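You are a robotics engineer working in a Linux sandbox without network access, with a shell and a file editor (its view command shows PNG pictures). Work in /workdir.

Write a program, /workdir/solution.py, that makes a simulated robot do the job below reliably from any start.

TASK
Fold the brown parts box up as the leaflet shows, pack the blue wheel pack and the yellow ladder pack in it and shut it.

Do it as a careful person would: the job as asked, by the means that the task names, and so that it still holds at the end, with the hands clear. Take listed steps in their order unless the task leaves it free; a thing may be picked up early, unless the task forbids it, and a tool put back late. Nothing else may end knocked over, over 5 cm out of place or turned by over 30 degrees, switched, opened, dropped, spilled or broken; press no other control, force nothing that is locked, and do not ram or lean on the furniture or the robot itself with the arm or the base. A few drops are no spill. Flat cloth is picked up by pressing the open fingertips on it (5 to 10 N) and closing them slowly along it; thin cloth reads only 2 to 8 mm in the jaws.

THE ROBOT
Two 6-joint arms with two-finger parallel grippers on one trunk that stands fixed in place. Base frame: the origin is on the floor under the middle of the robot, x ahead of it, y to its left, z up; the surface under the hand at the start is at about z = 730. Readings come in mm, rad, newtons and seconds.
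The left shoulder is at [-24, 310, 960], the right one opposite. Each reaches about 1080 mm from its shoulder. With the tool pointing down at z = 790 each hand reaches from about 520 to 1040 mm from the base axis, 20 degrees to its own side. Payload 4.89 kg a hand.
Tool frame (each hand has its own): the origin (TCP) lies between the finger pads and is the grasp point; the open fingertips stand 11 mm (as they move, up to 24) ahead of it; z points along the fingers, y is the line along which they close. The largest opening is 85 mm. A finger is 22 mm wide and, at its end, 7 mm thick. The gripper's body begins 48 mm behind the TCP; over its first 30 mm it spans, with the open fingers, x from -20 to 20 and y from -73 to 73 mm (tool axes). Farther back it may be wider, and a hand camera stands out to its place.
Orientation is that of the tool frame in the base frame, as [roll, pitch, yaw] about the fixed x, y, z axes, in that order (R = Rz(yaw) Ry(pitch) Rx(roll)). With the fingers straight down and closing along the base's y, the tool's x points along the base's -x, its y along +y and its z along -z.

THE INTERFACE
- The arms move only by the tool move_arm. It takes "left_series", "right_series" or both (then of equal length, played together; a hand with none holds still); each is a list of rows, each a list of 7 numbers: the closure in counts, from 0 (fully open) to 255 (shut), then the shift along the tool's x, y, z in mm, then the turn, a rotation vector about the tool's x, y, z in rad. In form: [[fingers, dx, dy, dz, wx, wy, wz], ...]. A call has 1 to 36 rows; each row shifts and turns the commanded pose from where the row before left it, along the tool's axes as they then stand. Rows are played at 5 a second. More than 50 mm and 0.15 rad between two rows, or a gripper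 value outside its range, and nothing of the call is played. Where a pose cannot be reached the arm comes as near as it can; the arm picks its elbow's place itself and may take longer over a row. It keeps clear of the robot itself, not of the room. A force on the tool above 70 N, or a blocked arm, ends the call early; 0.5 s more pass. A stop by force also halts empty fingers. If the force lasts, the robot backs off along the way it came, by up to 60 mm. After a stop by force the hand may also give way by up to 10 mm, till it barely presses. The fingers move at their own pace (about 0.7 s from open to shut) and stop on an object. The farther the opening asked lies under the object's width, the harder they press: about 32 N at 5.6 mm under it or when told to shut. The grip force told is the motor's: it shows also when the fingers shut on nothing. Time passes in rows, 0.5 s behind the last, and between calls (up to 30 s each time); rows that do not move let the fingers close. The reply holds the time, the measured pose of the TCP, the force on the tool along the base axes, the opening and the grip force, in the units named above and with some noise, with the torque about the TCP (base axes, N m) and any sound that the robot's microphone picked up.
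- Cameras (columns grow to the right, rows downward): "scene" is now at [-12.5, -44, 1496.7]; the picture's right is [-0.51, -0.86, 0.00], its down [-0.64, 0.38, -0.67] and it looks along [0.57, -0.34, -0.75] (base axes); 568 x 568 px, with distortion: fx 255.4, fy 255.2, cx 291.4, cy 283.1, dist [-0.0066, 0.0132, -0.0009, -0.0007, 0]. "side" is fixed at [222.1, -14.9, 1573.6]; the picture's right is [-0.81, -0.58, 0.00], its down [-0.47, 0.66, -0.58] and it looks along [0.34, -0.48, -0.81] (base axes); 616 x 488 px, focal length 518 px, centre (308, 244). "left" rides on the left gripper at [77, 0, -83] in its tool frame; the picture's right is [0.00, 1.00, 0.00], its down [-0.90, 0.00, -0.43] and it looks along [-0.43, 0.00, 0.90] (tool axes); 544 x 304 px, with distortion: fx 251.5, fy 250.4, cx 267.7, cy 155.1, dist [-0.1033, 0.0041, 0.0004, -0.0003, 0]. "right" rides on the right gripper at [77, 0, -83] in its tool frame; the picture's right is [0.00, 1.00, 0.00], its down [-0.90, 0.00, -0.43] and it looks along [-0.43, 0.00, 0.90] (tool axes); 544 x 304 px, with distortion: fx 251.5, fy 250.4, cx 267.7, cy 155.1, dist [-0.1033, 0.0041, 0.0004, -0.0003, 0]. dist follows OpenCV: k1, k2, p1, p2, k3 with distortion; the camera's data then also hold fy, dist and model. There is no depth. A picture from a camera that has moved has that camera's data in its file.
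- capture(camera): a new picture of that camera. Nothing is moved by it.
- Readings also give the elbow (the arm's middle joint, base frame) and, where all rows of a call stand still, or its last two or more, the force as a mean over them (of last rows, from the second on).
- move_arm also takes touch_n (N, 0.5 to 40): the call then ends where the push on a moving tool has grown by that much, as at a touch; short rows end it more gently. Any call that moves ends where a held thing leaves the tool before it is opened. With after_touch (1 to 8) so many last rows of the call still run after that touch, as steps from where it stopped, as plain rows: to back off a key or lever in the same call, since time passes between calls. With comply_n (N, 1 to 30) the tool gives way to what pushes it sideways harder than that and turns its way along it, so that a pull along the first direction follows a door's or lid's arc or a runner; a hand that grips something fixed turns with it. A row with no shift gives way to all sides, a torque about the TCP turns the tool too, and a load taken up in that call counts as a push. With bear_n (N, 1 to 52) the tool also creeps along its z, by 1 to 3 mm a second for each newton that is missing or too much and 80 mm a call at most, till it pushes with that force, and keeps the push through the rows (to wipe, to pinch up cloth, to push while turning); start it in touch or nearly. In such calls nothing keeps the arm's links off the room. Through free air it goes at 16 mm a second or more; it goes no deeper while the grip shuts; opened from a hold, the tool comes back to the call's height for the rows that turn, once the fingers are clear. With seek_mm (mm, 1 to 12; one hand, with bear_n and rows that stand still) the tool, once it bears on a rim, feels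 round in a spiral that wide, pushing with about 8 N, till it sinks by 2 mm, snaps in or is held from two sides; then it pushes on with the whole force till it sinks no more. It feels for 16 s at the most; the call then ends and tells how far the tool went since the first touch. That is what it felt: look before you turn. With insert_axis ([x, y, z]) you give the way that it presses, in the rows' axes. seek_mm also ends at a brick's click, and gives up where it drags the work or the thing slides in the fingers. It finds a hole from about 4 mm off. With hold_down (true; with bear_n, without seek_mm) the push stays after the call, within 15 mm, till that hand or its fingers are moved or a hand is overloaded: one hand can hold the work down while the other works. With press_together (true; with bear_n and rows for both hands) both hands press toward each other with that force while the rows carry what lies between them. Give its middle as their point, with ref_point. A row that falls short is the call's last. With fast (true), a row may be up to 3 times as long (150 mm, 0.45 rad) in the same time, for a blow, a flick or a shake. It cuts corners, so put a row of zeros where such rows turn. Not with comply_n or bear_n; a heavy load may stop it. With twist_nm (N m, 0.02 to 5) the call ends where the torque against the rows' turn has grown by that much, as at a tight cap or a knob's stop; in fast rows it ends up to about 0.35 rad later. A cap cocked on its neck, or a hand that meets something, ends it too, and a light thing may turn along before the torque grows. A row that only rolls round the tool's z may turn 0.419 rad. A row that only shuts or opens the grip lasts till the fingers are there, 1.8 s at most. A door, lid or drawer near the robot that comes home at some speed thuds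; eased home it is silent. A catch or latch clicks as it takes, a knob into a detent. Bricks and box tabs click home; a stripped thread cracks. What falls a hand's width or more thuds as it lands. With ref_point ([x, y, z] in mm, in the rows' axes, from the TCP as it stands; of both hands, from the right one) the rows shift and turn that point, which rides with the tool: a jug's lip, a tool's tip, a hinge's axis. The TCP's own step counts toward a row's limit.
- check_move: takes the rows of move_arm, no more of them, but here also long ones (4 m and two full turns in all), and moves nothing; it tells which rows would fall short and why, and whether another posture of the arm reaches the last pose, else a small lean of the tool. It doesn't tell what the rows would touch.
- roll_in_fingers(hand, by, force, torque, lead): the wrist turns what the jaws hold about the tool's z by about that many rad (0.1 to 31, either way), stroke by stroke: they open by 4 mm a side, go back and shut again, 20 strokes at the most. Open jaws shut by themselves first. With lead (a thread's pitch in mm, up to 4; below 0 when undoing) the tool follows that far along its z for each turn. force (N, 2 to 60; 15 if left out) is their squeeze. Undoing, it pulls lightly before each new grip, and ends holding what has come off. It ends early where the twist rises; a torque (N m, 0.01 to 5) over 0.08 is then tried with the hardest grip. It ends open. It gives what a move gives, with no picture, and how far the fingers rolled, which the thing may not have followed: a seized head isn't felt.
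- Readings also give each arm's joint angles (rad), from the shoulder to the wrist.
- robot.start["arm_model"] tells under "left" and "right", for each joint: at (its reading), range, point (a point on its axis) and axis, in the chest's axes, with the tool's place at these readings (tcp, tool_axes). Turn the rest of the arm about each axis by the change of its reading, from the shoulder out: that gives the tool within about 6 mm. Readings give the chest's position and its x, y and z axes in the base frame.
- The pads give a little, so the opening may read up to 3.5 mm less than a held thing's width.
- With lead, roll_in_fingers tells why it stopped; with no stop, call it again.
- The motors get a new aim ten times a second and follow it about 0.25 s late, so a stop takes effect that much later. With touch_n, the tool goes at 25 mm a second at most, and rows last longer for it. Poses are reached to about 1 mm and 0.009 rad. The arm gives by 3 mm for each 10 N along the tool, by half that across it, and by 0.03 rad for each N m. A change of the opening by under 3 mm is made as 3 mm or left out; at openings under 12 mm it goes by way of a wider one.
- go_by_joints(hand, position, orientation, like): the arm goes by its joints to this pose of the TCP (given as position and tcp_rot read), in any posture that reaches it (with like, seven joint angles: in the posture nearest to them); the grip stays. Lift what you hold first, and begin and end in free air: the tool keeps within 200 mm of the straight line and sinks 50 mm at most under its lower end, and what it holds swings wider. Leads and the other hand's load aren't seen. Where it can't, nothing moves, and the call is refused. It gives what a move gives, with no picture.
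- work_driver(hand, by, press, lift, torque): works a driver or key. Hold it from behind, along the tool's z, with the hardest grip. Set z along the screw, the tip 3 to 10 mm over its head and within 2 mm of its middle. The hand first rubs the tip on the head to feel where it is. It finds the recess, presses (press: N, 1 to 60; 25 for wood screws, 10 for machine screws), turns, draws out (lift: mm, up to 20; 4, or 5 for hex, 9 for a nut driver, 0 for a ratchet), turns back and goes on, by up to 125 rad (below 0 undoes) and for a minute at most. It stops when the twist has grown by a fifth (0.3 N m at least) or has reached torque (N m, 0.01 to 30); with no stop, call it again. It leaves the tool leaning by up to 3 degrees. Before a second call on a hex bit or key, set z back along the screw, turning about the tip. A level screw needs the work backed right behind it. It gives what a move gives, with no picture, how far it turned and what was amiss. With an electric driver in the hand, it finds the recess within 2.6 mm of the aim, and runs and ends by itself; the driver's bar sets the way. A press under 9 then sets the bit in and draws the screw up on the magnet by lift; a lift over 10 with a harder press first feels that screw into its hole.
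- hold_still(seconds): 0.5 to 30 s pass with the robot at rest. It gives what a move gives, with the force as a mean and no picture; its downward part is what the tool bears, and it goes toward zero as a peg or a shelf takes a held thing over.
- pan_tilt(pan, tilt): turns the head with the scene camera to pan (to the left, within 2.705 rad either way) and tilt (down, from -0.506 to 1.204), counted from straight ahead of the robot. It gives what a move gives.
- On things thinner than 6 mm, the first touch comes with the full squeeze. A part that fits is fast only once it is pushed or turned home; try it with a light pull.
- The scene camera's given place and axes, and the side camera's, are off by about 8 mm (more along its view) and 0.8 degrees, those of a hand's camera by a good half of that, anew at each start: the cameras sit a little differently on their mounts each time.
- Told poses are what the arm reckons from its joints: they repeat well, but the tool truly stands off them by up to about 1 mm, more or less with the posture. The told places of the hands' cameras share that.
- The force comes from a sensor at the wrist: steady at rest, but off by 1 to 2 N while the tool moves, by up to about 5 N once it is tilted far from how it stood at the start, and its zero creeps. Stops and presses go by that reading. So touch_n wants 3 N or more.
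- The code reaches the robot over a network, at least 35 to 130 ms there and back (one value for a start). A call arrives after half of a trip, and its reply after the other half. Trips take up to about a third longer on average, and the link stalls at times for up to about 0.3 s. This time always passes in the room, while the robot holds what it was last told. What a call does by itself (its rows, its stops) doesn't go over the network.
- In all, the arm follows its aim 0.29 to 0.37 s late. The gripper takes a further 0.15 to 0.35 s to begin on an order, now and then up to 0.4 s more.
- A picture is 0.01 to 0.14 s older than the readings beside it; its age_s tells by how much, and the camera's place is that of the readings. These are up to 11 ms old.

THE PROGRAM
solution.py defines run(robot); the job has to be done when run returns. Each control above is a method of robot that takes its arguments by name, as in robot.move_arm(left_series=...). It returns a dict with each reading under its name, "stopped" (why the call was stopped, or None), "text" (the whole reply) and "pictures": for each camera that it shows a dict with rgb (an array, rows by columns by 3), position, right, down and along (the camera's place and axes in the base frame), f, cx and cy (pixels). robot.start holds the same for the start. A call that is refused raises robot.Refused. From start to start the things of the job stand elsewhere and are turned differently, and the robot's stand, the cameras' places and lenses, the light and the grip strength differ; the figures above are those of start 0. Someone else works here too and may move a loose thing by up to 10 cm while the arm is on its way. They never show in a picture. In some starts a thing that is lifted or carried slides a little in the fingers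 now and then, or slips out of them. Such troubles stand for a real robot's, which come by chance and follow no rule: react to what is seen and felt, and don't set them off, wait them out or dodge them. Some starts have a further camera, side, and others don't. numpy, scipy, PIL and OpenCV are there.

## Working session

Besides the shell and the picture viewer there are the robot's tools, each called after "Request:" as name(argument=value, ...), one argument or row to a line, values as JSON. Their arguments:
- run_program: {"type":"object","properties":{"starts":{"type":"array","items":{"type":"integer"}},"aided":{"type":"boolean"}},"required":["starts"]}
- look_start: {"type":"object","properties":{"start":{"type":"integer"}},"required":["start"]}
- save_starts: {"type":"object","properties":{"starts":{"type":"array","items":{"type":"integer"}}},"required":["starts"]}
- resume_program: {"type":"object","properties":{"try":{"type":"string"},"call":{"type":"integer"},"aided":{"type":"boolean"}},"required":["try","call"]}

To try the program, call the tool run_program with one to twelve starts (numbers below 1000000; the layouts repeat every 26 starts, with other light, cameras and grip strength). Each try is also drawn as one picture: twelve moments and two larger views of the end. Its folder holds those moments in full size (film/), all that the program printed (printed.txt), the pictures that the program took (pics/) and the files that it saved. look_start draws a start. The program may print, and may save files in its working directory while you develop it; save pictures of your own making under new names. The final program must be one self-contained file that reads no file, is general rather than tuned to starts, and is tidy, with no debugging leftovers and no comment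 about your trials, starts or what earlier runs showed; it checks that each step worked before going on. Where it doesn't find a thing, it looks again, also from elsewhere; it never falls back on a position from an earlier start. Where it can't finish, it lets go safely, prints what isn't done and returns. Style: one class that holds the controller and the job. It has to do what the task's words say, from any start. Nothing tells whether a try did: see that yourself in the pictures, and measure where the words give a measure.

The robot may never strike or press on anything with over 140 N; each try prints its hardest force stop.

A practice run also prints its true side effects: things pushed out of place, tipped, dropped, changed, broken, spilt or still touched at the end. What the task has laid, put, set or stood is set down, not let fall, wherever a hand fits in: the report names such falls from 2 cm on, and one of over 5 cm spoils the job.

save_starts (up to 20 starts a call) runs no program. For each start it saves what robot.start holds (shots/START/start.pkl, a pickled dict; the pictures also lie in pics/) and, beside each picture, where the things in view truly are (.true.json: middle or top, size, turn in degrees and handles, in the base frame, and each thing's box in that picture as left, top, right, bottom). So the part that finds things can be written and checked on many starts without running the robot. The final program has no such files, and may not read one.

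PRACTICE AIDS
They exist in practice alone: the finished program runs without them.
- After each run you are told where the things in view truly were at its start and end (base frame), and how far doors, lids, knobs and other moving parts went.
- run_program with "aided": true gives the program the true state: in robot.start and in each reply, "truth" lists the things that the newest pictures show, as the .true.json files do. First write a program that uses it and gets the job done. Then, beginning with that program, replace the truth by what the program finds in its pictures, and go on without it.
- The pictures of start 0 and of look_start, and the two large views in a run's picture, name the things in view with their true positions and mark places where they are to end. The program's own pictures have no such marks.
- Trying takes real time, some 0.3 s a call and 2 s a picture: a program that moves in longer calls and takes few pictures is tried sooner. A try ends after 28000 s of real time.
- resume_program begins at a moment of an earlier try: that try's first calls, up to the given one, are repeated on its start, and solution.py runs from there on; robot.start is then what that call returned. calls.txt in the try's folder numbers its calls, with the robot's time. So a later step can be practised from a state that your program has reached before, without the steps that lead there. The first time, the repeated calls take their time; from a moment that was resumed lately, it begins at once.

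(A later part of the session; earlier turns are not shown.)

```bash
cd /workdir; ls; wc -l job.py devrun.py dry.py summ.py
```

```text
__pycache__
clear.py
core.py
crop.py
dev.py
devrun.py
dry.py
geo.py
harness.py
job.py
job_v1.py
lay.py
lib.py
m.png
m2.png
mont.py
pics
runs
see.py
shots
solution.py
start0
steps.py
summ.py
t.py
t_body.py
t_pack.py
t_survey.py
 1200 job.py
   90 devrun.py
   59 dry.py
   22 summ.py
 1371 total
```

```bash
cd /workdir; sed -n 1,420p job.py
```

```text
"""Folds the brown parts box up, packs the blue and the yellow pack in it and shuts it.

Lengths are in mm, angles in degrees. A pose is (TCP position, tool axes, opening).
The box's frame has its origin under the middle of its floor, y toward the lid and x to the right.
The box is known as a dict of x, y, z, yaw and the angle by which each panel is folded up.
"""
import itertools
import re

import cv2
import numpy as np
from scipy.optimize import least_squares
from scipy.spatial.transform import Rotation

HANDS = ("left", "right")
SIDE = {"left": -1, "right": 1}
OTHER = {"left": "right", "right": "left"}
ARM_BASE = {"left": np.array([60.0, 420.0, 960.0]), "right": np.array([60.0, -420.0, 960.0])}
HAND_CAMERA = np.array([77.0, 0.0, -83.0])
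X, Y, Z = np.eye(3)
TABLE_Z = 730.0
CARD = 3.0
PACKS = {"blue": (100.0, 46.0, 17.0), "yellow": (120.0, 34.0, 17.0)}
CELL = 5.0
GRID = np.stack(np.meshgrid(np.arange(100, 1400, CELL), np.arange(-1100, 900, CELL)), -1)


# ---------------------------------------------------------------- geometry

def vec(*values):
    return np.array(values, float)


def unit(v):
    return v / np.linalg.norm(v)


def rot(axis, angle):
    return Rotation.from_rotvec(np.radians(angle) * np.asarray(axis, float)).as_matrix()


def heading(angle):
    return vec(np.cos(np.radians(angle)), np.sin(np.radians(angle)), 0)


def rising(angle):
    """The direction that rises by this angle from the box's y axis."""
    return np.roll(heading(angle), 1)


def bearing(v):
    return np.degrees(np.arctan2(v[1], v[0]))


def wrap(angle):
    return (angle + 180) % 360 - 180


def place_of(thing):
    return vec(thing["x"], thing["y"], thing["z"])


def mirrored(*half):
    return [*half, *[(-x, y) for x, y in half]]


def prism(outline, height):
    return np.array([(x, y, z) for z in (0, height) for x, y in outline], float)


def blank_panels():
    """For each panel: the panel it hangs on, a point of its crease, where it points to, its corners."""
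    panels = {
        "floor": (None, (0, 61.5), 270, mirrored((81.5, -61.5), (81.5, 61.5))),
        "front wall": ("floor", (0, -61.5), 270, mirrored((82, -61.5), (82, -104.6))),
        "wall top": ("front wall", (0, -104.6), 270, mirrored((80, -104.6), (80, -111.4))),
        "inner wall": ("wall top", (0, -111.4), 270, mirrored((79, -111.4), (76, -151))),
        "back wall": ("floor", (0, 61.5), 90, mirrored((82, 61.5), (82, 104.9))),
        "lid": ("back wall", (0, 104.9), 90, mirrored((77.5, 104.9), (77.5, 217.6))),
        "flap": ("lid", (0, 217.6), 90, mirrored((71, 217.6), (60, 253))),
    }
    for hand, k in SIDE.items():
        for name, parent, (x, y), out, outline in (
                ("side", "floor", (81.5, 0), 90 - 90 * k,
                 ((81.5, -58.3), (125, -58.3), (125, 58.3), (81.5, 58.3))),
                ("front ear", f"{hand} side", (100, -58.3), 270,
                 ((85, -58.3), (123, -58.3), (123, -93), (114, -113), (85, -113))),
                ("back ear", f"{hand} side", (100, 58.3), 90,
                 ((85, 58.3), (123, 58.3), (123, 90), (113, 109), (85, 109))),
                ("wing", "lid", (77.5, 175), 90 - 90 * k,
                 ((77.5, 110), (95, 120), (106, 133), (112, 150), (112, 199), (77.5, 211)))):
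            panels[f"{hand} {name}"] = parent, (k * x, y), out, [(k * u, v) for u, v in outline]
    return {name: (parent, vec(*crease, CARD / 2), heading(out - 90), prism(outline, CARD))
            for name, (parent, crease, out, outline) in panels.items()}


PANELS = blank_panels()


def box_shape(box):
    """The corners of every panel. The angles of floor and back wall both count from the table."""
    frames, solids = {None: (rot(Z, box["yaw"]), place_of(box))}, []
    for name, (parent, crease, axis, corners) in PANELS.items():
        turn = rot(axis, box.get(name, 0) + (box.get("floor", 0) if name == "back wall" else 0))
        r, p = frames[parent]
        r, p = frames[name] = r @ turn, p + r @ (crease - turn @ crease)
        solids.append(p + corners @ r.T)
    return solids


def pack_axes(pack):
    return rot(Z, pack["yaw"]) @ rot(Y, pack["pitch"])


def settled(pack, least=10):
    """The pack without a slope that is too small to be told from level."""
    return pack if abs(pack["pitch"]) > least else {**pack, "pitch": 0.0}


def pack_shape(pack):
    length, width, height = PACKS[pack["colour"]]
    corners = prism(mirrored((length / 2, width / 2), (length / 2, -width / 2)), height) - Z * height / 2
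    return [place_of(pack) + corners @ pack_axes(pack).T]


# ---------------------------------------------------------------- poses

def tip_depth(opening):
    """How far the fingertips stand ahead of the TCP."""
    return 11 + 0.92 * (np.sqrt(57.15 ** 2 - (opening / 2 - 4.9) ** 2) - 43.04)


def tool_axes(camera, lean=0.0, toward=0.0):
    """Fingers down with the hand's camera on one heading, then the hand leant toward another."""
    return rot(heading(toward + 90), lean) @ rot(Z, camera) @ np.diag([1.0, -1.0, -1.0])


def tip_pose(point, axes, opening=0.0, at=(0.0, 0.0)):
    """The pose that puts the fingertips, or the spot `at` on their end face, on a point."""
    return point - axes @ vec(*at, tip_depth(opening)), axes, opening


def box_pose(box, point, camera, lean=0.0, toward=0.0, opening=0.0, at=(0.0, 0.0)):
    """A fingertip pose given in the box's frame."""
    axes = tool_axes(camera + box["yaw"], lean, toward + box["yaw"])
    return tip_pose(place_of(box) + rot(Z, box["yaw"]) @ np.asarray(point, float), axes, opening, at)


def view_pose(point, camera, lean, distance, opening=0.0):
    """The pose from which the hand's camera has a point well clear of the fingers."""
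    axes = tool_axes(camera, lean, camera)
    return point + distance * rot(heading(camera + 90), lean + 15) @ Z - axes @ HAND_CAMERA, axes, opening


def raised(pose, by, opening=None):
    return pose[0] + by * Z, pose[1], pose[2] if opening is None else opening


def spin(r0, r1):
    return Rotation.from_matrix(r0.T @ r1).as_rotvec()


def between(a, b, t):
    return a[0] + t * (b[0] - a[0]), a[1] @ Rotation.from_rotvec(t * spin(a[1], b[1])).as_matrix(), b[2]


def row(a, b):
    closure = 255.0 if b[2] <= 0 else float(np.clip((85.2 - b[2]) / 0.3365, 0, 255))
    return [closure, *map(float, a[1].T @ (b[0] - a[0])), *map(float, spin(a[1], b[1]))]


def wrist(hand, position, along):
    """The axis of the wrist's middle joint, and how far the arm is stretched for it."""
    centre = position - 242 * along - ARM_BASE[hand]
    sideways = heading(bearing(centre) + 90 - SIDE[hand] * np.degrees(np.arcsin(min(1, 134 / np.hypot(*centre[:2])))))
    axis = unit(np.cross(along, sideways))
    link = centre - 100 * axis
    return axis, np.linalg.norm(link - sideways * (link @ sideways))


def wrist_roll(hand, pose):
    axis = wrist(hand, pose[0], pose[1][:, 2])[0]
    return bearing((-axis @ pose[1][:, 0], axis @ pose[1][:, 1]))


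def spare_reach(hand, pose):
    return 808 - wrist(hand, pose[0], pose[1][:, 2])[1]


def reachable(hand, pose):
    return spare_reach(hand, pose) > 0 and abs(wrist_roll(hand, pose)) < 165


# ---------------------------------------------------------------- pictures

def grown(mask, size):
    return cv2.dilate(mask.astype(np.uint8), np.ones((size, size), np.uint8)) > 0


def shrunk(mask, size):
    return ~grown(~mask, size)


def largest(mask):
    count, labels, stats, _ = cv2.connectedComponentsWithStats(mask.astype(np.uint8))
    return labels == 1 + stats[1:, cv2.CC_STAT_AREA].argmax() if count > 1 else mask


def drawn(hulls, size):
    mask = np.zeros(size, np.uint8)
    for hull in hulls:
        cv2.fillConvexPoly(mask, np.round(np.clip(hull, -3000, 3000) * 16).astype(np.int32), 1, shift=4)
    return mask > 0


def filled(mask):
    return drawn([cv2.convexHull(cv2.findNonZero(mask.astype(np.uint8)))[:, 0]] if mask.any() else [], mask.shape)


def read_picture(picture):
    """Undistorts a picture and sorts its pixels by their tint against the green table's."""
    lens = np.array([[picture["f"], 0, picture["cx"]], [0, picture.get("fy", picture["f"]), picture["cy"]], [0, 0, 1]])
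    rgb = cv2.undistort(np.asarray(picture["rgb"], np.float32), lens, np.array(picture.get("dist", np.zeros(5)), float))
    logs = np.log(cv2.GaussianBlur(rgb, (0, 0), 0.8) + 4)
    red, yellow, lit = logs[..., 0] - logs[..., 1], logs[..., 1] - logs[..., 2], logs.max(2) > np.log(34)
    green = lit & (yellow - red > 0.25) & (red < -0.04) & (yellow > 0.05)
    cast = (np.median(red[green]), np.median(yellow[green])) if green.mean() > 0.02 else (-0.16, 0.24)
    red, yellow = red - cast[0], yellow - cast[1]
    return {"lens": lens, "position": np.array(picture["position"], float),
            "axes": np.array([picture["right"], picture["down"], picture["along"]], float).T,
            "lit": lit, "reddish": red > 0.205, "chroma": np.exp(logs[..., 1]) * abs(1 - np.exp(0.14 - yellow)),
            "table": lit & (abs(red) < 0.12) & (abs(yellow) < 0.13),
            "card": lit & (abs(red - 0.41) < 0.13) & (abs(yellow - 0.14) < 0.14),
            "blue": lit & (yellow < -0.35) & (red < 0.14),
            "yellow": lit & (yellow > 0.42) & (red > 0.22)}


def remounted(view, mount):
    """The view with its camera shifted (mm) and turned (degrees) along the camera's own axes."""
    return {**view, "position": view["position"] + view["axes"] @ mount[:3], "axes": view["axes"] @ rot(mount[3:], 1)}


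def project(view, points):
    seen = (points - view["position"]) @ view["axes"]
    seen[..., 2] = np.maximum(seen[..., 2], 5)
    return ((seen / seen[..., 2:]) @ view["lens"].T)[..., :2]


def outlines(view, solids):
    pixels = np.split(project(view, np.vstack(solids)), np.cumsum([len(s) for s in solids])[:-1])
    return [p[cv2.convexHull(p.astype(np.float32), returnPoints=False)[:, 0]] for p in pixels]


def outside(points, hulls):
    """The signed distance of points from the union of convex outlines."""
    distances = []
    for hull in hulls:
        edge = np.roll(hull, -1, 0) - hull
        normal = edge[:, ::-1] * (1, -1) / np.maximum(np.hypot(*edge.T), 1e-9)[:, None]
        distances.append((points @ normal.T - (hull * normal).sum(1)).max(1))
    return np.min(distances, 0)


def border(mask, valid):
    points = []
    for dy, dx in ((0, 1), (1, 0)):
        v, u = np.nonzero((mask[dy:, dx:] != mask[:len(mask) - dy, :mask.shape[1] - dx]) & valid[dy:, dx:])
        points.append(np.c_[u + dx / 2, v + dy / 2])
    return np.vstack(points)


def evidence(view, thing, solids):
    """Each pixel's vote for or against the thing, and the points at which its outline shows."""
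    if "colour" not in thing:
        valid = grown(shrunk(view["card"], 3), 9) & grown(shrunk(view["table"], 3), 9) & shrunk(view["lit"], 3)
        return view["card"].astype(np.float32) - view["table"], border(view["reddish"], valid)
    near = grown(drawn(outlines(view, solids), view["lit"].shape), 61)
    coloured = grown(shrunk(view[thing["colour"]], 3), 3) & near
    coloured &= largest(grown(coloured, 13))
    if coloured.any():
        coloured &= view["chroma"] > 0.28 * np.percentile(view["chroma"][coloured], 70)
    whole = filled(coloured)
    return whole.astype(np.float32) - (view["lit"] & ~whole), border(whole, grown(coloured, 5))


def fit(shape, thing, views, steps, scan=()):
    """Moves a model onto what the views show: first by overlap, then by its outline.

    `steps` names the free figures, each with its scale; those in `scan` are tried at all angles.
    Gives the thing with `seen`, the count of outline points that it explains, and `clash`,
    the share of it that the pictures contradict.
    """
    clues, expected = [evidence(view, thing, shape(thing)) for view in views], thing

    def hulls(trial):
        solids = shape(trial)
        return [outlines(view, solids) for view in views]

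    def covered(trial):
        return np.concatenate([votes[drawn(h, votes.shape)] for (votes, _), h in zip(clues, hulls(trial))])

    def overlap(trial):
        return covered(trial).sum() - sum(abs(trial[key] - expected[key]) / step for key, step in steps.items())

    def moved(change):
        return {**thing, **{key: thing[key] + step * c for (key, step), c in zip(steps.items(), change)}}

    def misfit(change):
        return np.concatenate([outside(points, h) for points, h in zip(edges, hulls(moved(change)))] + [0.5 * change])

    for size in (8, 4, 2, 1, 0.5):
        for key in scan if size in (2, 1) else ():
            thing = max([thing] + [{**thing, key: angle} for angle in range(-40, 141, 10)], key=overlap)
        best = overlap(thing)
        for _ in range(8):
            before = best
            for key in steps if size <= 2 else ("x", "y", "yaw"):
                for sign in (1, -1):
                    trial = {**thing, key: thing[key] + sign * size * steps[key]}
                    if (score := overlap(trial)) > best:
                        thing, best = trial, score
                        break
            if best == before:
                break
    edges = [points[abs(outside(points, h)) < 5] for (_, points), h in zip(clues, hulls(thing))]
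    result = least_squares(misfit, np.zeros(len(steps)), loss="cauchy", f_scale=0.7, xtol=1e-3, ftol=1e-4, max_nfev=20)
    thing, votes = moved(result.x), covered(moved(result.x))
    return {**thing, "seen": int((abs(result.fun[:-len(steps)]) < 1.5).sum()), "clash": (votes < 0).sum() / (1 + len(votes))}


def from_above(view, colour, z):
    """Where a colour shows on a level plane, on GRID."""
    pixels = project(view, np.dstack([GRID, np.full(GRID.shape[:2], z)])).astype(np.float32)
    return cv2.remap(view[colour].astype(np.float32), pixels[..., 0], pixels[..., 1], cv2.INTER_LINEAR)


def cells(points):
    index = np.round((np.asarray(points)[..., :2] - GRID[0, 0]) / CELL).astype(int)
    return index[..., 1].clip(0, GRID.shape[0] - 1), index[..., 0].clip(0, GRID.shape[1] - 1)


def best_match(votes, shape, thing, turns):
    """Where on GRID, and how turned, a flat thing has most votes on it and fewest round it."""
    n, best = int(abs(np.vstack(shape({**thing, "x": 0, "y": 0, "yaw": 0}))[:, :2]).max() / CELL) + 8, (-np.inf, thing)
    votes = cv2.copyMakeBorder(votes.astype(np.float32), n, n, n, n, cv2.BORDER_CONSTANT)
    for yaw in turns:
        solids = shape({**thing, "x": 0, "y": 0, "yaw": yaw})
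        mask = drawn([cv2.convexHull((s[:, :2] / CELL + n).astype(np.float32))[:, 0] for s in solids], (2 * n + 1,) * 2)
        score = cv2.matchTemplate(votes, (2.0 * mask - grown(mask, 9)).astype(np.float32), cv2.TM_CCORR) / mask.sum()
        at = np.unravel_index(score.argmax(), score.shape)
        if score[at] > best[0]:
            best = score[at], {**thing, "x": GRID[at][0], "y": GRID[at][1], "yaw": yaw}
    return best


def clearance(mask):
    return CELL * cv2.distanceTransform(mask.astype(np.uint8), cv2.DIST_L2, 5)


BOX_STEPS = {"x": 2, "y": 2, "yaw": 1}
PACK_STEPS = {"x": 1.5, "y": 1.5, "z": 1.5, "yaw": 1.5, "pitch": 1.5}


class Job:
    """The controller of both arms, and the job."""

    def __init__(self, robot):
        self.robot = robot
        self.state = robot.start
        self.aim = {hand: (*self.measured(hand), 85.0) for hand in HANDS}
        self.pressing = set()
        self.mounts = {camera: np.zeros(6) for camera in (*HANDS, "scene")}
        self.box = {"x": 0.0, "y": 0.0, "z": TABLE_Z, "yaw": 0.0, **dict.fromkeys(PANELS, 0.0)}
        self.packs = {colour: None for colour in PACKS}
        self.packed = []
        self.clicks = 0
        self.table = self.from_edge = self.from_things = self.work_place = None

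    # ------------------------------------------------------------ moving

    def measured(self, hand):
        return (np.array(self.state[hand + "_position"], float),
                Rotation.from_euler("xyz", self.state[hand + "_tcp_rot"]).as_matrix())

    def play(self, paths, step=35.0, turn=0.12, rest=0, **options):
        """Takes each hand through its poses. False if a touch that was asked for ended the move."""
        paths = {hand: path if isinstance(path, list) else [path] for hand, path in paths.items()}
        track = {hand: [self.aim[hand]] for hand in paths}
        for i in range(max(map(len, paths.values()))):
            legs = {hand: (track[hand][-1], path[min(i, len(path) - 1)]) for hand, path in paths.items()}
            n = max(int(max(np.linalg.norm(b[0] - a[0]) / step, np.linalg.norm(spin(a[1], b[1])) / turn) - 1e-6) + 1
                    for a, b in legs.values())
            for hand, (a, b) in legs.items():
                track[hand] += [between(a, b, (k + 1) / n) for k in range(n)]
        track = {hand: poses[1:] + poses[-1:] * rest for hand, poses in track.items()}
        while rows := min(36, *map(len, track.values())):
            series = {hand + "_series": [row(a, b) for a, b in zip([self.aim[hand]] + poses, poses[:rows])]
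                      for hand, poses in track.items()}
            self.state = self.robot.move_arm(**series, **options)
            self.clicks += str(self.state.get("heard", "")).count("click")
            stopped = self.state["stopped"] or ""
            short = any("out of reach" in key for key in self.state)
            at = re.search(r"row (\d+)", stopped)
            done = int(np.clip(int(at.group(1)), 1, rows)) if at else rows
            for hand, poses in track.items():
                goal = poses[done - 1]
                self.aim[hand] = (*self.measured(hand), goal[2]) if stopped or short or "bear_n" in options else goal
                if short and np.linalg.norm(self.aim[hand][0] - goal[0]) > 12:
                    raise RuntimeError(f"the {hand} hand can't reach")
            if stopped and "held thing" not in stopped:
                if "touch_n" in options:
                    return False
                raise RuntimeError(stopped)
            if stopped and done < rows:
                return self.play({hand: poses[done:] for hand, poses in track.items()}, step, turn, **options)
            track = {hand: poses[done:] for hand, poses in track.items()}
        return True

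    def shifted(self, hand, shift):
        position, axes, opening = self.aim[hand]
```

```bash
cd /workdir; sed -n 420,800p job.py
```

```text
        position, axes, opening = self.aim[hand]
        return position + shift, axes, opening

    def grip(self, hand, opening):
        self.play({hand: raised(self.aim[hand], 0, opening)}, rest=4)
        return self.state[hand + "_width"]

    def touch(self, hand, shift, newtons=3.0, step=1.5):
        """Moves by up to `shift`; True if something was met on the way."""
        start, along = self.aim[hand], unit(shift)
        if self.play({hand: self.shifted(hand, shift)}, step=step, touch_n=newtons):
            return False
        self.aim[hand] = start[0] + along * (along @ (self.measured(hand)[0] - start[0])), start[1], start[2]
        return True

    def press(self, hand, newtons):
        """Presses straight down, and keeps it up while the other hand works."""
        self.pressing.add(hand)
        self.play({hand: self.aim[hand]}, rest=8, bear_n=newtons, hold_down=True,
                  insert_axis=[float(v) for v in self.aim[hand][1].T @ -Z])

    def ease_off(self, hand):
        """Ends a press. The arm's aim lies under the hand until it is free."""
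        if hand in self.pressing:
            self.pressing.discard(hand)
            self.play({hand: self.shifted(hand, 20 * Z)}, step=4, rest=2)
            self.aim[hand] = (*self.measured(hand), self.aim[hand][2])

    def travel(self, hand, goal, over=None):
        """Goes up, across at `over` above the table, and gently down. The wrist rolls the way that its range allows."""
        self.ease_off(hand)
        if np.linalg.norm(self.measured(hand)[0] - self.aim[hand][0]) > 1.5:
            self.aim[hand] = (*self.measured(hand), self.aim[hand][2])
        start = self.aim[hand]
        top = np.vstack(box_shape(self.box))[:, 2].max() + 45 if over is None else self.box["z"] + over
        a, b = (vec(*pose[0][:2], max(pose[0][2], top + 24)) for pose in (start, goal))
        roll, goal_roll = wrist_roll(hand, start), wrist_roll(hand, goal)
        path = [(a, start[1], start[2])]
        n = int(1 + max(abs(goal_roll - roll) / 24, np.linalg.norm(goal[1][:, 2] - start[1][:, 2]) / 0.4))
        for t in np.arange(1, n + 1) / n:
            position, along = a + t * (b - a), unit(start[1][:, 2] + t * (goal[1][:, 2] - start[1][:, 2]))
            camera = rot(along, roll + t * (goal_roll - roll)) @ -wrist(hand, position, along)[0]
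            path.append((position, np.c_[camera, np.cross(along, camera), along], goal[2]))
        path += [raised(goal, up) for up in (40, 22, 10, 3) if goal[0][2] + up < b[2]] + [goal]
        self.play({hand: path}, step=45, turn=0.145)

    def stand_aside(self, hand):
        camera = bearing(ARM_BASE[hand] - vec(480, -480 * SIDE[hand], 0))
        self.travel(hand, tip_pose(vec(480, -480 * SIDE[hand], 1000), tool_axes(camera), self.aim[hand][2]))

    # ------------------------------------------------------------ poses at the box

    def world(self, point):
        return place_of(self.box) + rot(Z, self.box["yaw"]) @ np.asarray(point, float)

    def local(self, point):
        return rot(Z, -self.box["yaw"]) @ (point - place_of(self.box))

    def pose(self, point, camera, lean=0.0, toward=0.0, opening=0.0, at=(0.0, 0.0)):
        return box_pose(self.box, point, camera, lean, toward, opening, at)

    def turned(self, pose, point, axis, angle):
        turn, centre = rot(rot(Z, self.box["yaw"]) @ axis, angle), self.world(point)
        return centre + turn @ (pose[0] - centre), turn @ pose[1], pose[2]

    def hold(self, hand, point, toward, newtons):
        """Pins the box down with one hand, leant out of the other's way."""
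        self.travel(hand, self.pose(vec(*point) + 9 * Z, toward, 30, toward))
        self.press(hand, newtons)

    def stand_by(self, hand):
        """Goes to the hand's own side of the box, from where its camera sees all of it."""
        self.travel(hand, view_pose(self.world((0, 40, 0)), self.box["yaw"] + 90 - 90 * SIDE[hand], 25, 400))

    # ------------------------------------------------------------ seeing

    def view(self, camera):
        self.state = {**self.state, **self.robot.capture(camera=camera)}
        return remounted(read_picture(self.state["pictures"][camera]), self.mounts[camera])

    def peer(self, hand, point, distance):
        """A picture of a point from the arm's own side, leaning as much as the reach needs."""
        camera = bearing(ARM_BASE[hand] - point)
        poses = [view_pose(point, camera, lean, distance, 85.0) for lean in (0, 10, 20, 30, 40)]
        self.travel(hand, next((pose for pose in poses if spare_reach(hand, pose) > 10), poses[-1]))
        return self.view(hand)

    def nearer_hand(self, *points):
        return min(HANDS, key=lambda hand: max(abs(np.hypot(*(p - ARM_BASE[hand])[:2]) - 600) for p in points))

    def measure(self, views, loose=()):
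        """Fits the box, with the angles of the loose panels, to the views. False if they don't bear it out."""
        box = fit(box_shape, self.box, views, {**BOX_STEPS, **dict.fromkeys(loose, 4)}, loose)
        if box["seen"] < 120 * len(views) or box["clash"] > 0.08:
            return False
        self.box = box
        return True

    def look(self, expected=None, hands=HANDS):
        """Measures the box anew, and the angles of the panels named, which may be other than expected."""
        expected = expected or {}
        self.box.update(expected)
        for attempt in range(3):
            before = place_of(self.box)
            for hand in hands:
                self.stand_by(hand)
            if self.measure([self.view(hand) for hand in hands], [name for name in PANELS if name in expected]):
                if np.linalg.norm(place_of(self.box) - before) < 25 or attempt == 2:
                    return
            elif (box := fit(box_shape, self.box, [self.view("scene")], BOX_STEPS))["seen"] > 60:
                self.box = box
        raise RuntimeError("the box isn't to be seen as it should be")

    def find_blank(self, views):
        votes = sum(from_above(v, "card", TABLE_Z + CARD) - from_above(v, "table", TABLE_Z) for v in views)
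        score, box = best_match(votes.clip(-1, 1), box_shape, self.box, range(0, 360, 6))
        if score > 0.75:
            self.box = box
        return score > 0.75

    def sight_pack(self, colour, views):
        pack = {"colour": colour, "z": self.box["z"] + 17, "pitch": 0.0}
        top = pack["z"] + PACKS[colour][2] / 2
        votes = sum(from_above(v, colour, top) - 0.3 * from_above(v, "table", top) for v in views)
        score, pack = best_match(votes.clip(0, 1) * grown(self.table, 9), pack_shape, pack, range(0, 180, 10))
        return pack if score > 0.2 else None

    def survey(self):
        """Finds the blank and the packs, and maps the table and what stands on it."""
        views = [read_picture(self.state["pictures"][camera]) for camera in self.mounts if camera in self.state["pictures"]]
        pan, tilt = self.state["head pan, tilt"]
        for turn in (0.0, 0.5, -0.5, None):
            if self.find_blank(views):
                break
            if turn is None:
                raise RuntimeError("the blank isn't to be seen")
            for hand in HANDS:
                self.stand_aside(hand)
            self.robot.pan_tilt(pan=pan + turn, tilt=tilt)
            views = [self.view(camera) for camera in self.mounts]
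        hand = self.nearer_hand(place_of(self.box))
        self.stand_aside(OTHER[hand])
        self.see_blank(hand)
        views += [self.view(camera) for camera in self.mounts]
        for view in views:
            box = fit(box_shape, self.box, [view], BOX_STEPS)
            if box["seen"] > 100 and np.linalg.norm(place_of(self.box) - place_of(box)) < 50:
                view["position"] = view["position"] + place_of(self.box) - place_of(box)
        green = largest(shrunk(sum(from_above(view, "table", TABLE_Z) for view in views) > 0.6, 3))
        blank = drawn([cv2.convexHull(((s[:, :2] - GRID[0, 0]) / CELL).astype(np.float32))[:, 0] for s in box_shape(self.box)],
                      green.shape)
        self.table = filled(green)
        things = shrunk(self.table & ~grown(green, 3) & ~grown(blank, 5), 5)
        self.from_edge = clearance(self.table) - clearance(~self.table)
        self.from_things = clearance(~grown(things, 5))
        self.packs = {colour: self.sight_pack(colour, views) for colour in PACKS}
        self.work_place = self.choose_work_place()

    def see_blank(self, hand):
        for _ in range(3):
            view = self.peer(hand, self.world((0, 45, 0)), 430)
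            box = fit(box_shape, self.box, [view], BOX_STEPS)
            if box["seen"] > 250 and box["clash"] < 0.04:
                self.box = box
                return
            self.find_blank([view, self.view("scene")])
        raise RuntimeError("the blank isn't to be seen")

    def calibrate(self):
        """Finds how the hands' cameras sit on their mounts, from views of the flat blank from all sides."""
        shots = []
        for hand in HANDS:
            self.stand_aside(OTHER[hand])
            own = 90 - 90 * SIDE[hand]
            for camera, lean, distance, y in ((180 - own, 0, 330, 45), (270, 5, 400, 45), (own, 0, 230, 0), (own, 25, 400, 40)):
                self.travel(hand, view_pose(self.world((0, y, 0)), self.box["yaw"] + camera, lean, distance))
                view = self.view(hand)
                solids = box_shape(fit(box_shape, self.box, [view], {**BOX_STEPS, "z": 2}))
                points = evidence(view, self.box, solids)[1]
                shots.append((hand, view, points[abs(outside(points, outlines(view, solids))) < 3]))
        spread = np.r_[20, 20, 1, 5, [4, 4, 4, 0.5, 0.5, 0.5] * 2]

        def unpack(change):
            change = change * spread
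            box = {**self.box, **{key: self.box[key] + c for key, c in zip(("x", "y", "z", "yaw"), change)}}
            return box, dict(zip(HANDS, change[4:].reshape(2, 6)))

        def misfit(change):
            box, mounts = unpack(change)
            solids = box_shape(box)
            return np.concatenate([outside(points, outlines(remounted(view, mounts[hand]), solids))
                                   for hand, view, points in shots] + [3 * change])

        result = least_squares(misfit, np.zeros(len(spread)), loss="soft_l1", f_scale=0.7, max_nfev=40)
        if (abs(result.fun) < 1.5).mean() < 0.8:
            raise RuntimeError("the views of the blank don't agree")
        self.box, mounts = unpack(result.x)
        for hand in HANDS:
            self.mounts[hand] += mounts[hand]

    # ------------------------------------------------------------ laying the blank out

    def choose_work_place(self):
        """Where both hands reach all round the blank, with table under it, room behind it and no arm before it."""
        outline = prism(mirrored((82, -80), (135, -10), (125, 200), (60, 265)), 0)
        farthest = (("left", (-30, 261, 70), 180), ("left", (-25, 35, 90), 120, 30, 120),
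                    ("right", (120, 175, 70), 270), ("right", (25, 35, 90), 60, 30, 60))

        def strain(x, y, turn):
            box = placed(x, y, turn)
            spots = cells(place_of(box) + outline @ rot(Z, box["yaw"]).T)
            wrist_before = place_of(box) + 320 * heading(box["yaw"] - 90)
            margins = [self.from_edge[spots].min(), self.from_things[spots].min() - 40,
                       np.hypot(*wrist_before[:2]) - 190, 160 - abs(wrist_before[1]),
                       *(spare_reach(hand, box_pose(box, *pose)) for hand, *pose in farthest)]
            return np.exp(-vec(*margins) / 20).sum() + (turn / 50) ** 2

        def placed(x, y, turn):
            yaw = np.mean([bearing(vec(x, y, 0) - ARM_BASE[hand]) for hand in HANDS]) - 90 + turn
            return {"x": x, "y": y, "z": TABLE_Z, "yaw": yaw}

        def best(*ranges):
            return min(itertools.product(*ranges), key=lambda choice: strain(*choice))

        x, y, _ = best(range(480, 721, 30), range(-200, 281, 30), (-10, 0, 10))
        return placed(*best(range(x - 30, x + 31, 10), range(y - 30, y + 31, 10), range(-15, 16, 5)))

    def turning_place(self, middle, goal):
        """A spot near the goal where the blank, with this middle, can spin without brushing anything."""
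        spots = goal + 15 * vec(*[(x - 12, y - 12, 0) for x, y in np.ndindex(25, 25)])
        cost = (10 * np.maximum(250 - self.from_things[cells(spots)], 0) + 10 * np.maximum(150 - self.from_edge[cells(spots)], 0)
                + np.linalg.norm(spots - goal, axis=1) + 0.3 * np.linalg.norm(spots - middle, axis=1))
        return spots[cost.argmin()]

    def drag(self, hand, shift, turn):
        """Slides the blank under the open fingertips. It turns only while it slides, so they also circle."""
        laps = np.ceil(abs(turn) / 50) if abs(turn) > 4 else 0
        start, n = self.world((0, 40, CARD)) - 0.12 * shift, int(max(16 * laps, np.linalg.norm(shift) / 15)) + 1

        def at(t, up):
            camera = bearing(ARM_BASE[hand] - start - shift / 2) + turn * (t - 0.5)
            return tip_pose(start + t * shift + 25 * (heading(360 * laps * t) - X) + up * Z, tool_axes(camera), 85.0)

        self.travel(hand, at(0, 10))
        if not self.touch(hand, -16 * Z):
            raise RuntimeError("the blank isn't under the fingers")
        down = self.aim[hand][0][2] - at(0, 0)[0][2] - 5
        self.play({hand: at(0, down)}, step=2)
        self.play({hand: [at(t, down) for t in np.arange(1, n + 1) / n]}, rest=2)
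        self.play({hand: self.shifted(hand, 14 * Z)}, step=4)

    def lay_out(self):
        """Brings the blank to the work place. It follows the fingers only in part, so each stroke is measured."""
        goal = place_of(self.work_place) + 40 * heading(self.work_place["yaw"] + 90)
        hand = self.nearer_hand(self.world((0, 40, 0)), goal)
        spin_at = self.turning_place(self.world((0, 40, 0)), goal)
        self.stand_aside(OTHER[hand])
        for _ in range(14):
            middle, turn = self.world((0, 40, 0)), wrap(self.work_place["yaw"] - self.box["yaw"])
            shift = (goal if abs(turn) < 25 else spin_at) - middle
            if np.linalg.norm(shift) < 10 and abs(turn) < 4:
                return
            if abs(turn) >= 25 and np.linalg.norm(shift) > 45:
                turn = 0.0
            shift, turn = shift * min(1, 180 / (np.linalg.norm(shift) + 1e-6)), np.clip(turn, -130, 130)
            self.drag(hand, shift / 0.8, turn / 0.45)
            middle, self.box["yaw"] = middle + shift, self.box["yaw"] + turn
            self.box["x"], self.box["y"], _ = middle - 40 * heading(self.box["yaw"] + 90)
            self.see_blank(hand)
        if np.linalg.norm(shift) > 30 or abs(turn) > 12:
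            raise RuntimeError("the blank doesn't slide")

    # ------------------------------------------------------------ folding

    def until(self, done, action, expected, hands=HANDS, tries=3):
        """Does a step, and again while the pictures show that it hasn't worked."""
        for _ in range(tries):
            try:
                action()
            except RuntimeError as trouble:
                print("Interrupted:", trouble)
                self.draw_back(hands)
            self.look(expected, hands)
            if done():
                return
        raise RuntimeError("it doesn't stay as it is folded")

    def draw_back(self, hands):
        for hand in hands:
            self.ease_off(hand)
            if 0 < self.state[hand + "_width"] - self.aim[hand][2] and self.state[hand + "_width"] > 1.5:
                self.grip(hand, min(85.0, self.state[hand + "_width"] + 20))
            self.play({hand: self.shifted(hand, -30 * self.aim[hand][1][:, 2])}, step=8)

    def lift_edge(self, hand, panel, crease, out, length):
        """Feels for a flat panel's edge and pushes on it, along an arc, till the panel stands at 60 degrees.

        Gives the function that puts the finger at a distance from the crease and a height.
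        """
        along, crease = heading(out), vec(*crease, 0)
        camera = 270 if out != 90 else 90 - 90 * SIDE[hand]
        face = (0, -7 * np.sign(heading(camera - 90) @ along))

        def finger(distance, height, lean=0.0):
            return self.pose(crease + distance * along + (height + 7 * np.sin(np.radians(lean))) * Z, camera, lean, out, at=face)

        self.travel(hand, finger(length + 8, 7), over=70)
        self.touch(hand, -11 * Z)
        met = self.touch(hand, rot(Z, self.box["yaw"]) @ along * -20, 9, 1)
        position, axes, _ = self.aim[hand]
        felt = self.local(position + axes @ vec(*face, tip_depth(0))) - crease
        if self.box[panel] < 8:
            if not met or abs(felt @ along - length) > 6:
                raise RuntimeError(f"the {panel}'s edge isn't where it was seen")
            crease = crease + (felt @ along - length + 1) * along
        crease = crease + np.clip(felt[2], -2, 2) * Z

        def arc(angle, radius, lean=0.0):
            c, s, _ = heading(angle)
            return finger(radius * c + CARD / 2 * s, radius * s, lean)

        self.play({hand: [arc(angle, length - 7.5) for angle in range(0, 61, 5)]}, step=4)
        return finger, arc

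    def fold_side(self, hand):
        """Card springs half way back, so the side is folded almost flat onto the floor."""
        k, side = SIDE[hand], f"{hand} side"

        def fold():
            self.hold(OTHER[hand], (-20 * k, 0, CARD), 90 + 90 * k, 40)
            _, arc = self.lift_edge(hand, side, (81.5 * k, 0), 90 - 90 * k, 43.5)
            self.play({hand: [arc(angle, 33) for angle in range(70, 141, 10)]}, step=6)
            self.play({hand: [self.pose((x * k, 0, z), 270) for x, z in ((57, 17), (55, 9), (55, 3))]}, step=2, rest=3)
            self.play({hand: [arc(angle, 33) for angle in range(140, 59, -20)]}, step=10)
            self.stand_by(hand)

        self.until(lambda: self.box[side] > 78, fold, {side: 90, f"{hand} front ear": -40, f"{hand} back ear": -40})

    def fold_ear(self, hand, end):
        """Walks the shut fingers round the side's end, so that they sweep the ear in."""
        k, e, ear = SIDE[hand], 1 if end == "back" else -1, f"{hand} {end} ear"

        def peg(angle):
            return self.pose(vec(81.5 * k, 58.3 * e, 5) + 36 * heading(90 * e + k * e * angle), 270)

        def fold():
            if end == "front":
                self.hold(OTHER[hand], (-25 * k, 35, CARD), 90 + 30 * k, 35)
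            else:
                self.hold(OTHER[hand], (-30 * k, -53, 53), 270 - 30 * k, 25)
            self.travel(hand, peg(-72))
            self.play({hand: [peg(angle) for angle in np.linspace(-66, 122, 24)]}, step=6, rest=2)
            self.play({hand: [peg(angle) for angle in np.linspace(110, 45, 7)]}, step=8)
            self.stand_by(hand)

        self.until(lambda: self.box[ear] > 60, fold, {ear: 77, f"{hand} side": self.box[f"{hand} side"]})

    def crease_front(self):
        """Tips the box forward by a side wall: the table bends the front wall up enough to get a finger under it."""
        hand, k = "left", -1

        def pinch(tip, opening):
            pose = raised(self.pose((81.5 * k, -35, 11), 270), 0, opening)
            return self.turned(self.turned(pose, (81.5 * k, -35, 25), X, -22), (0, -61.5, CARD / 2), X, tip)

        def fold():
            self.travel(hand, pinch(0, 30))
            if self.grip(hand, 0) < 1:
                raise RuntimeError("the side wall isn't between the fingers")
            self.play({hand: [pinch(tip, 0) for tip in np.linspace(0, 58, 12)]}, rest=2)
            self.play({hand: [pinch(tip, 0) for tip in np.linspace(58, 0, 10)]}, rest=2)
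            self.grip(hand, 30)
            self.play({hand: self.shifted(hand, 50 * Z)})

        self.until(lambda: self.box["front wall"] > 13, fold, {"front wall": 20})

    def on_inner_wall(self, hand, angles, lean, radius, deeper=0.0):
        """The finger on the inner wall's outer face, for these angles of front wall, wall top and inner wall."""
        front, top, inner = 180 - np.cumsum(angles)
        point = (vec(0, -61.5, CARD / 2) + 43.1 * rising(front) + 6.8 * rising(top) + radius * rising(inner)
                 + (CARD / 2 - deeper) * rising(inner + 90))
```

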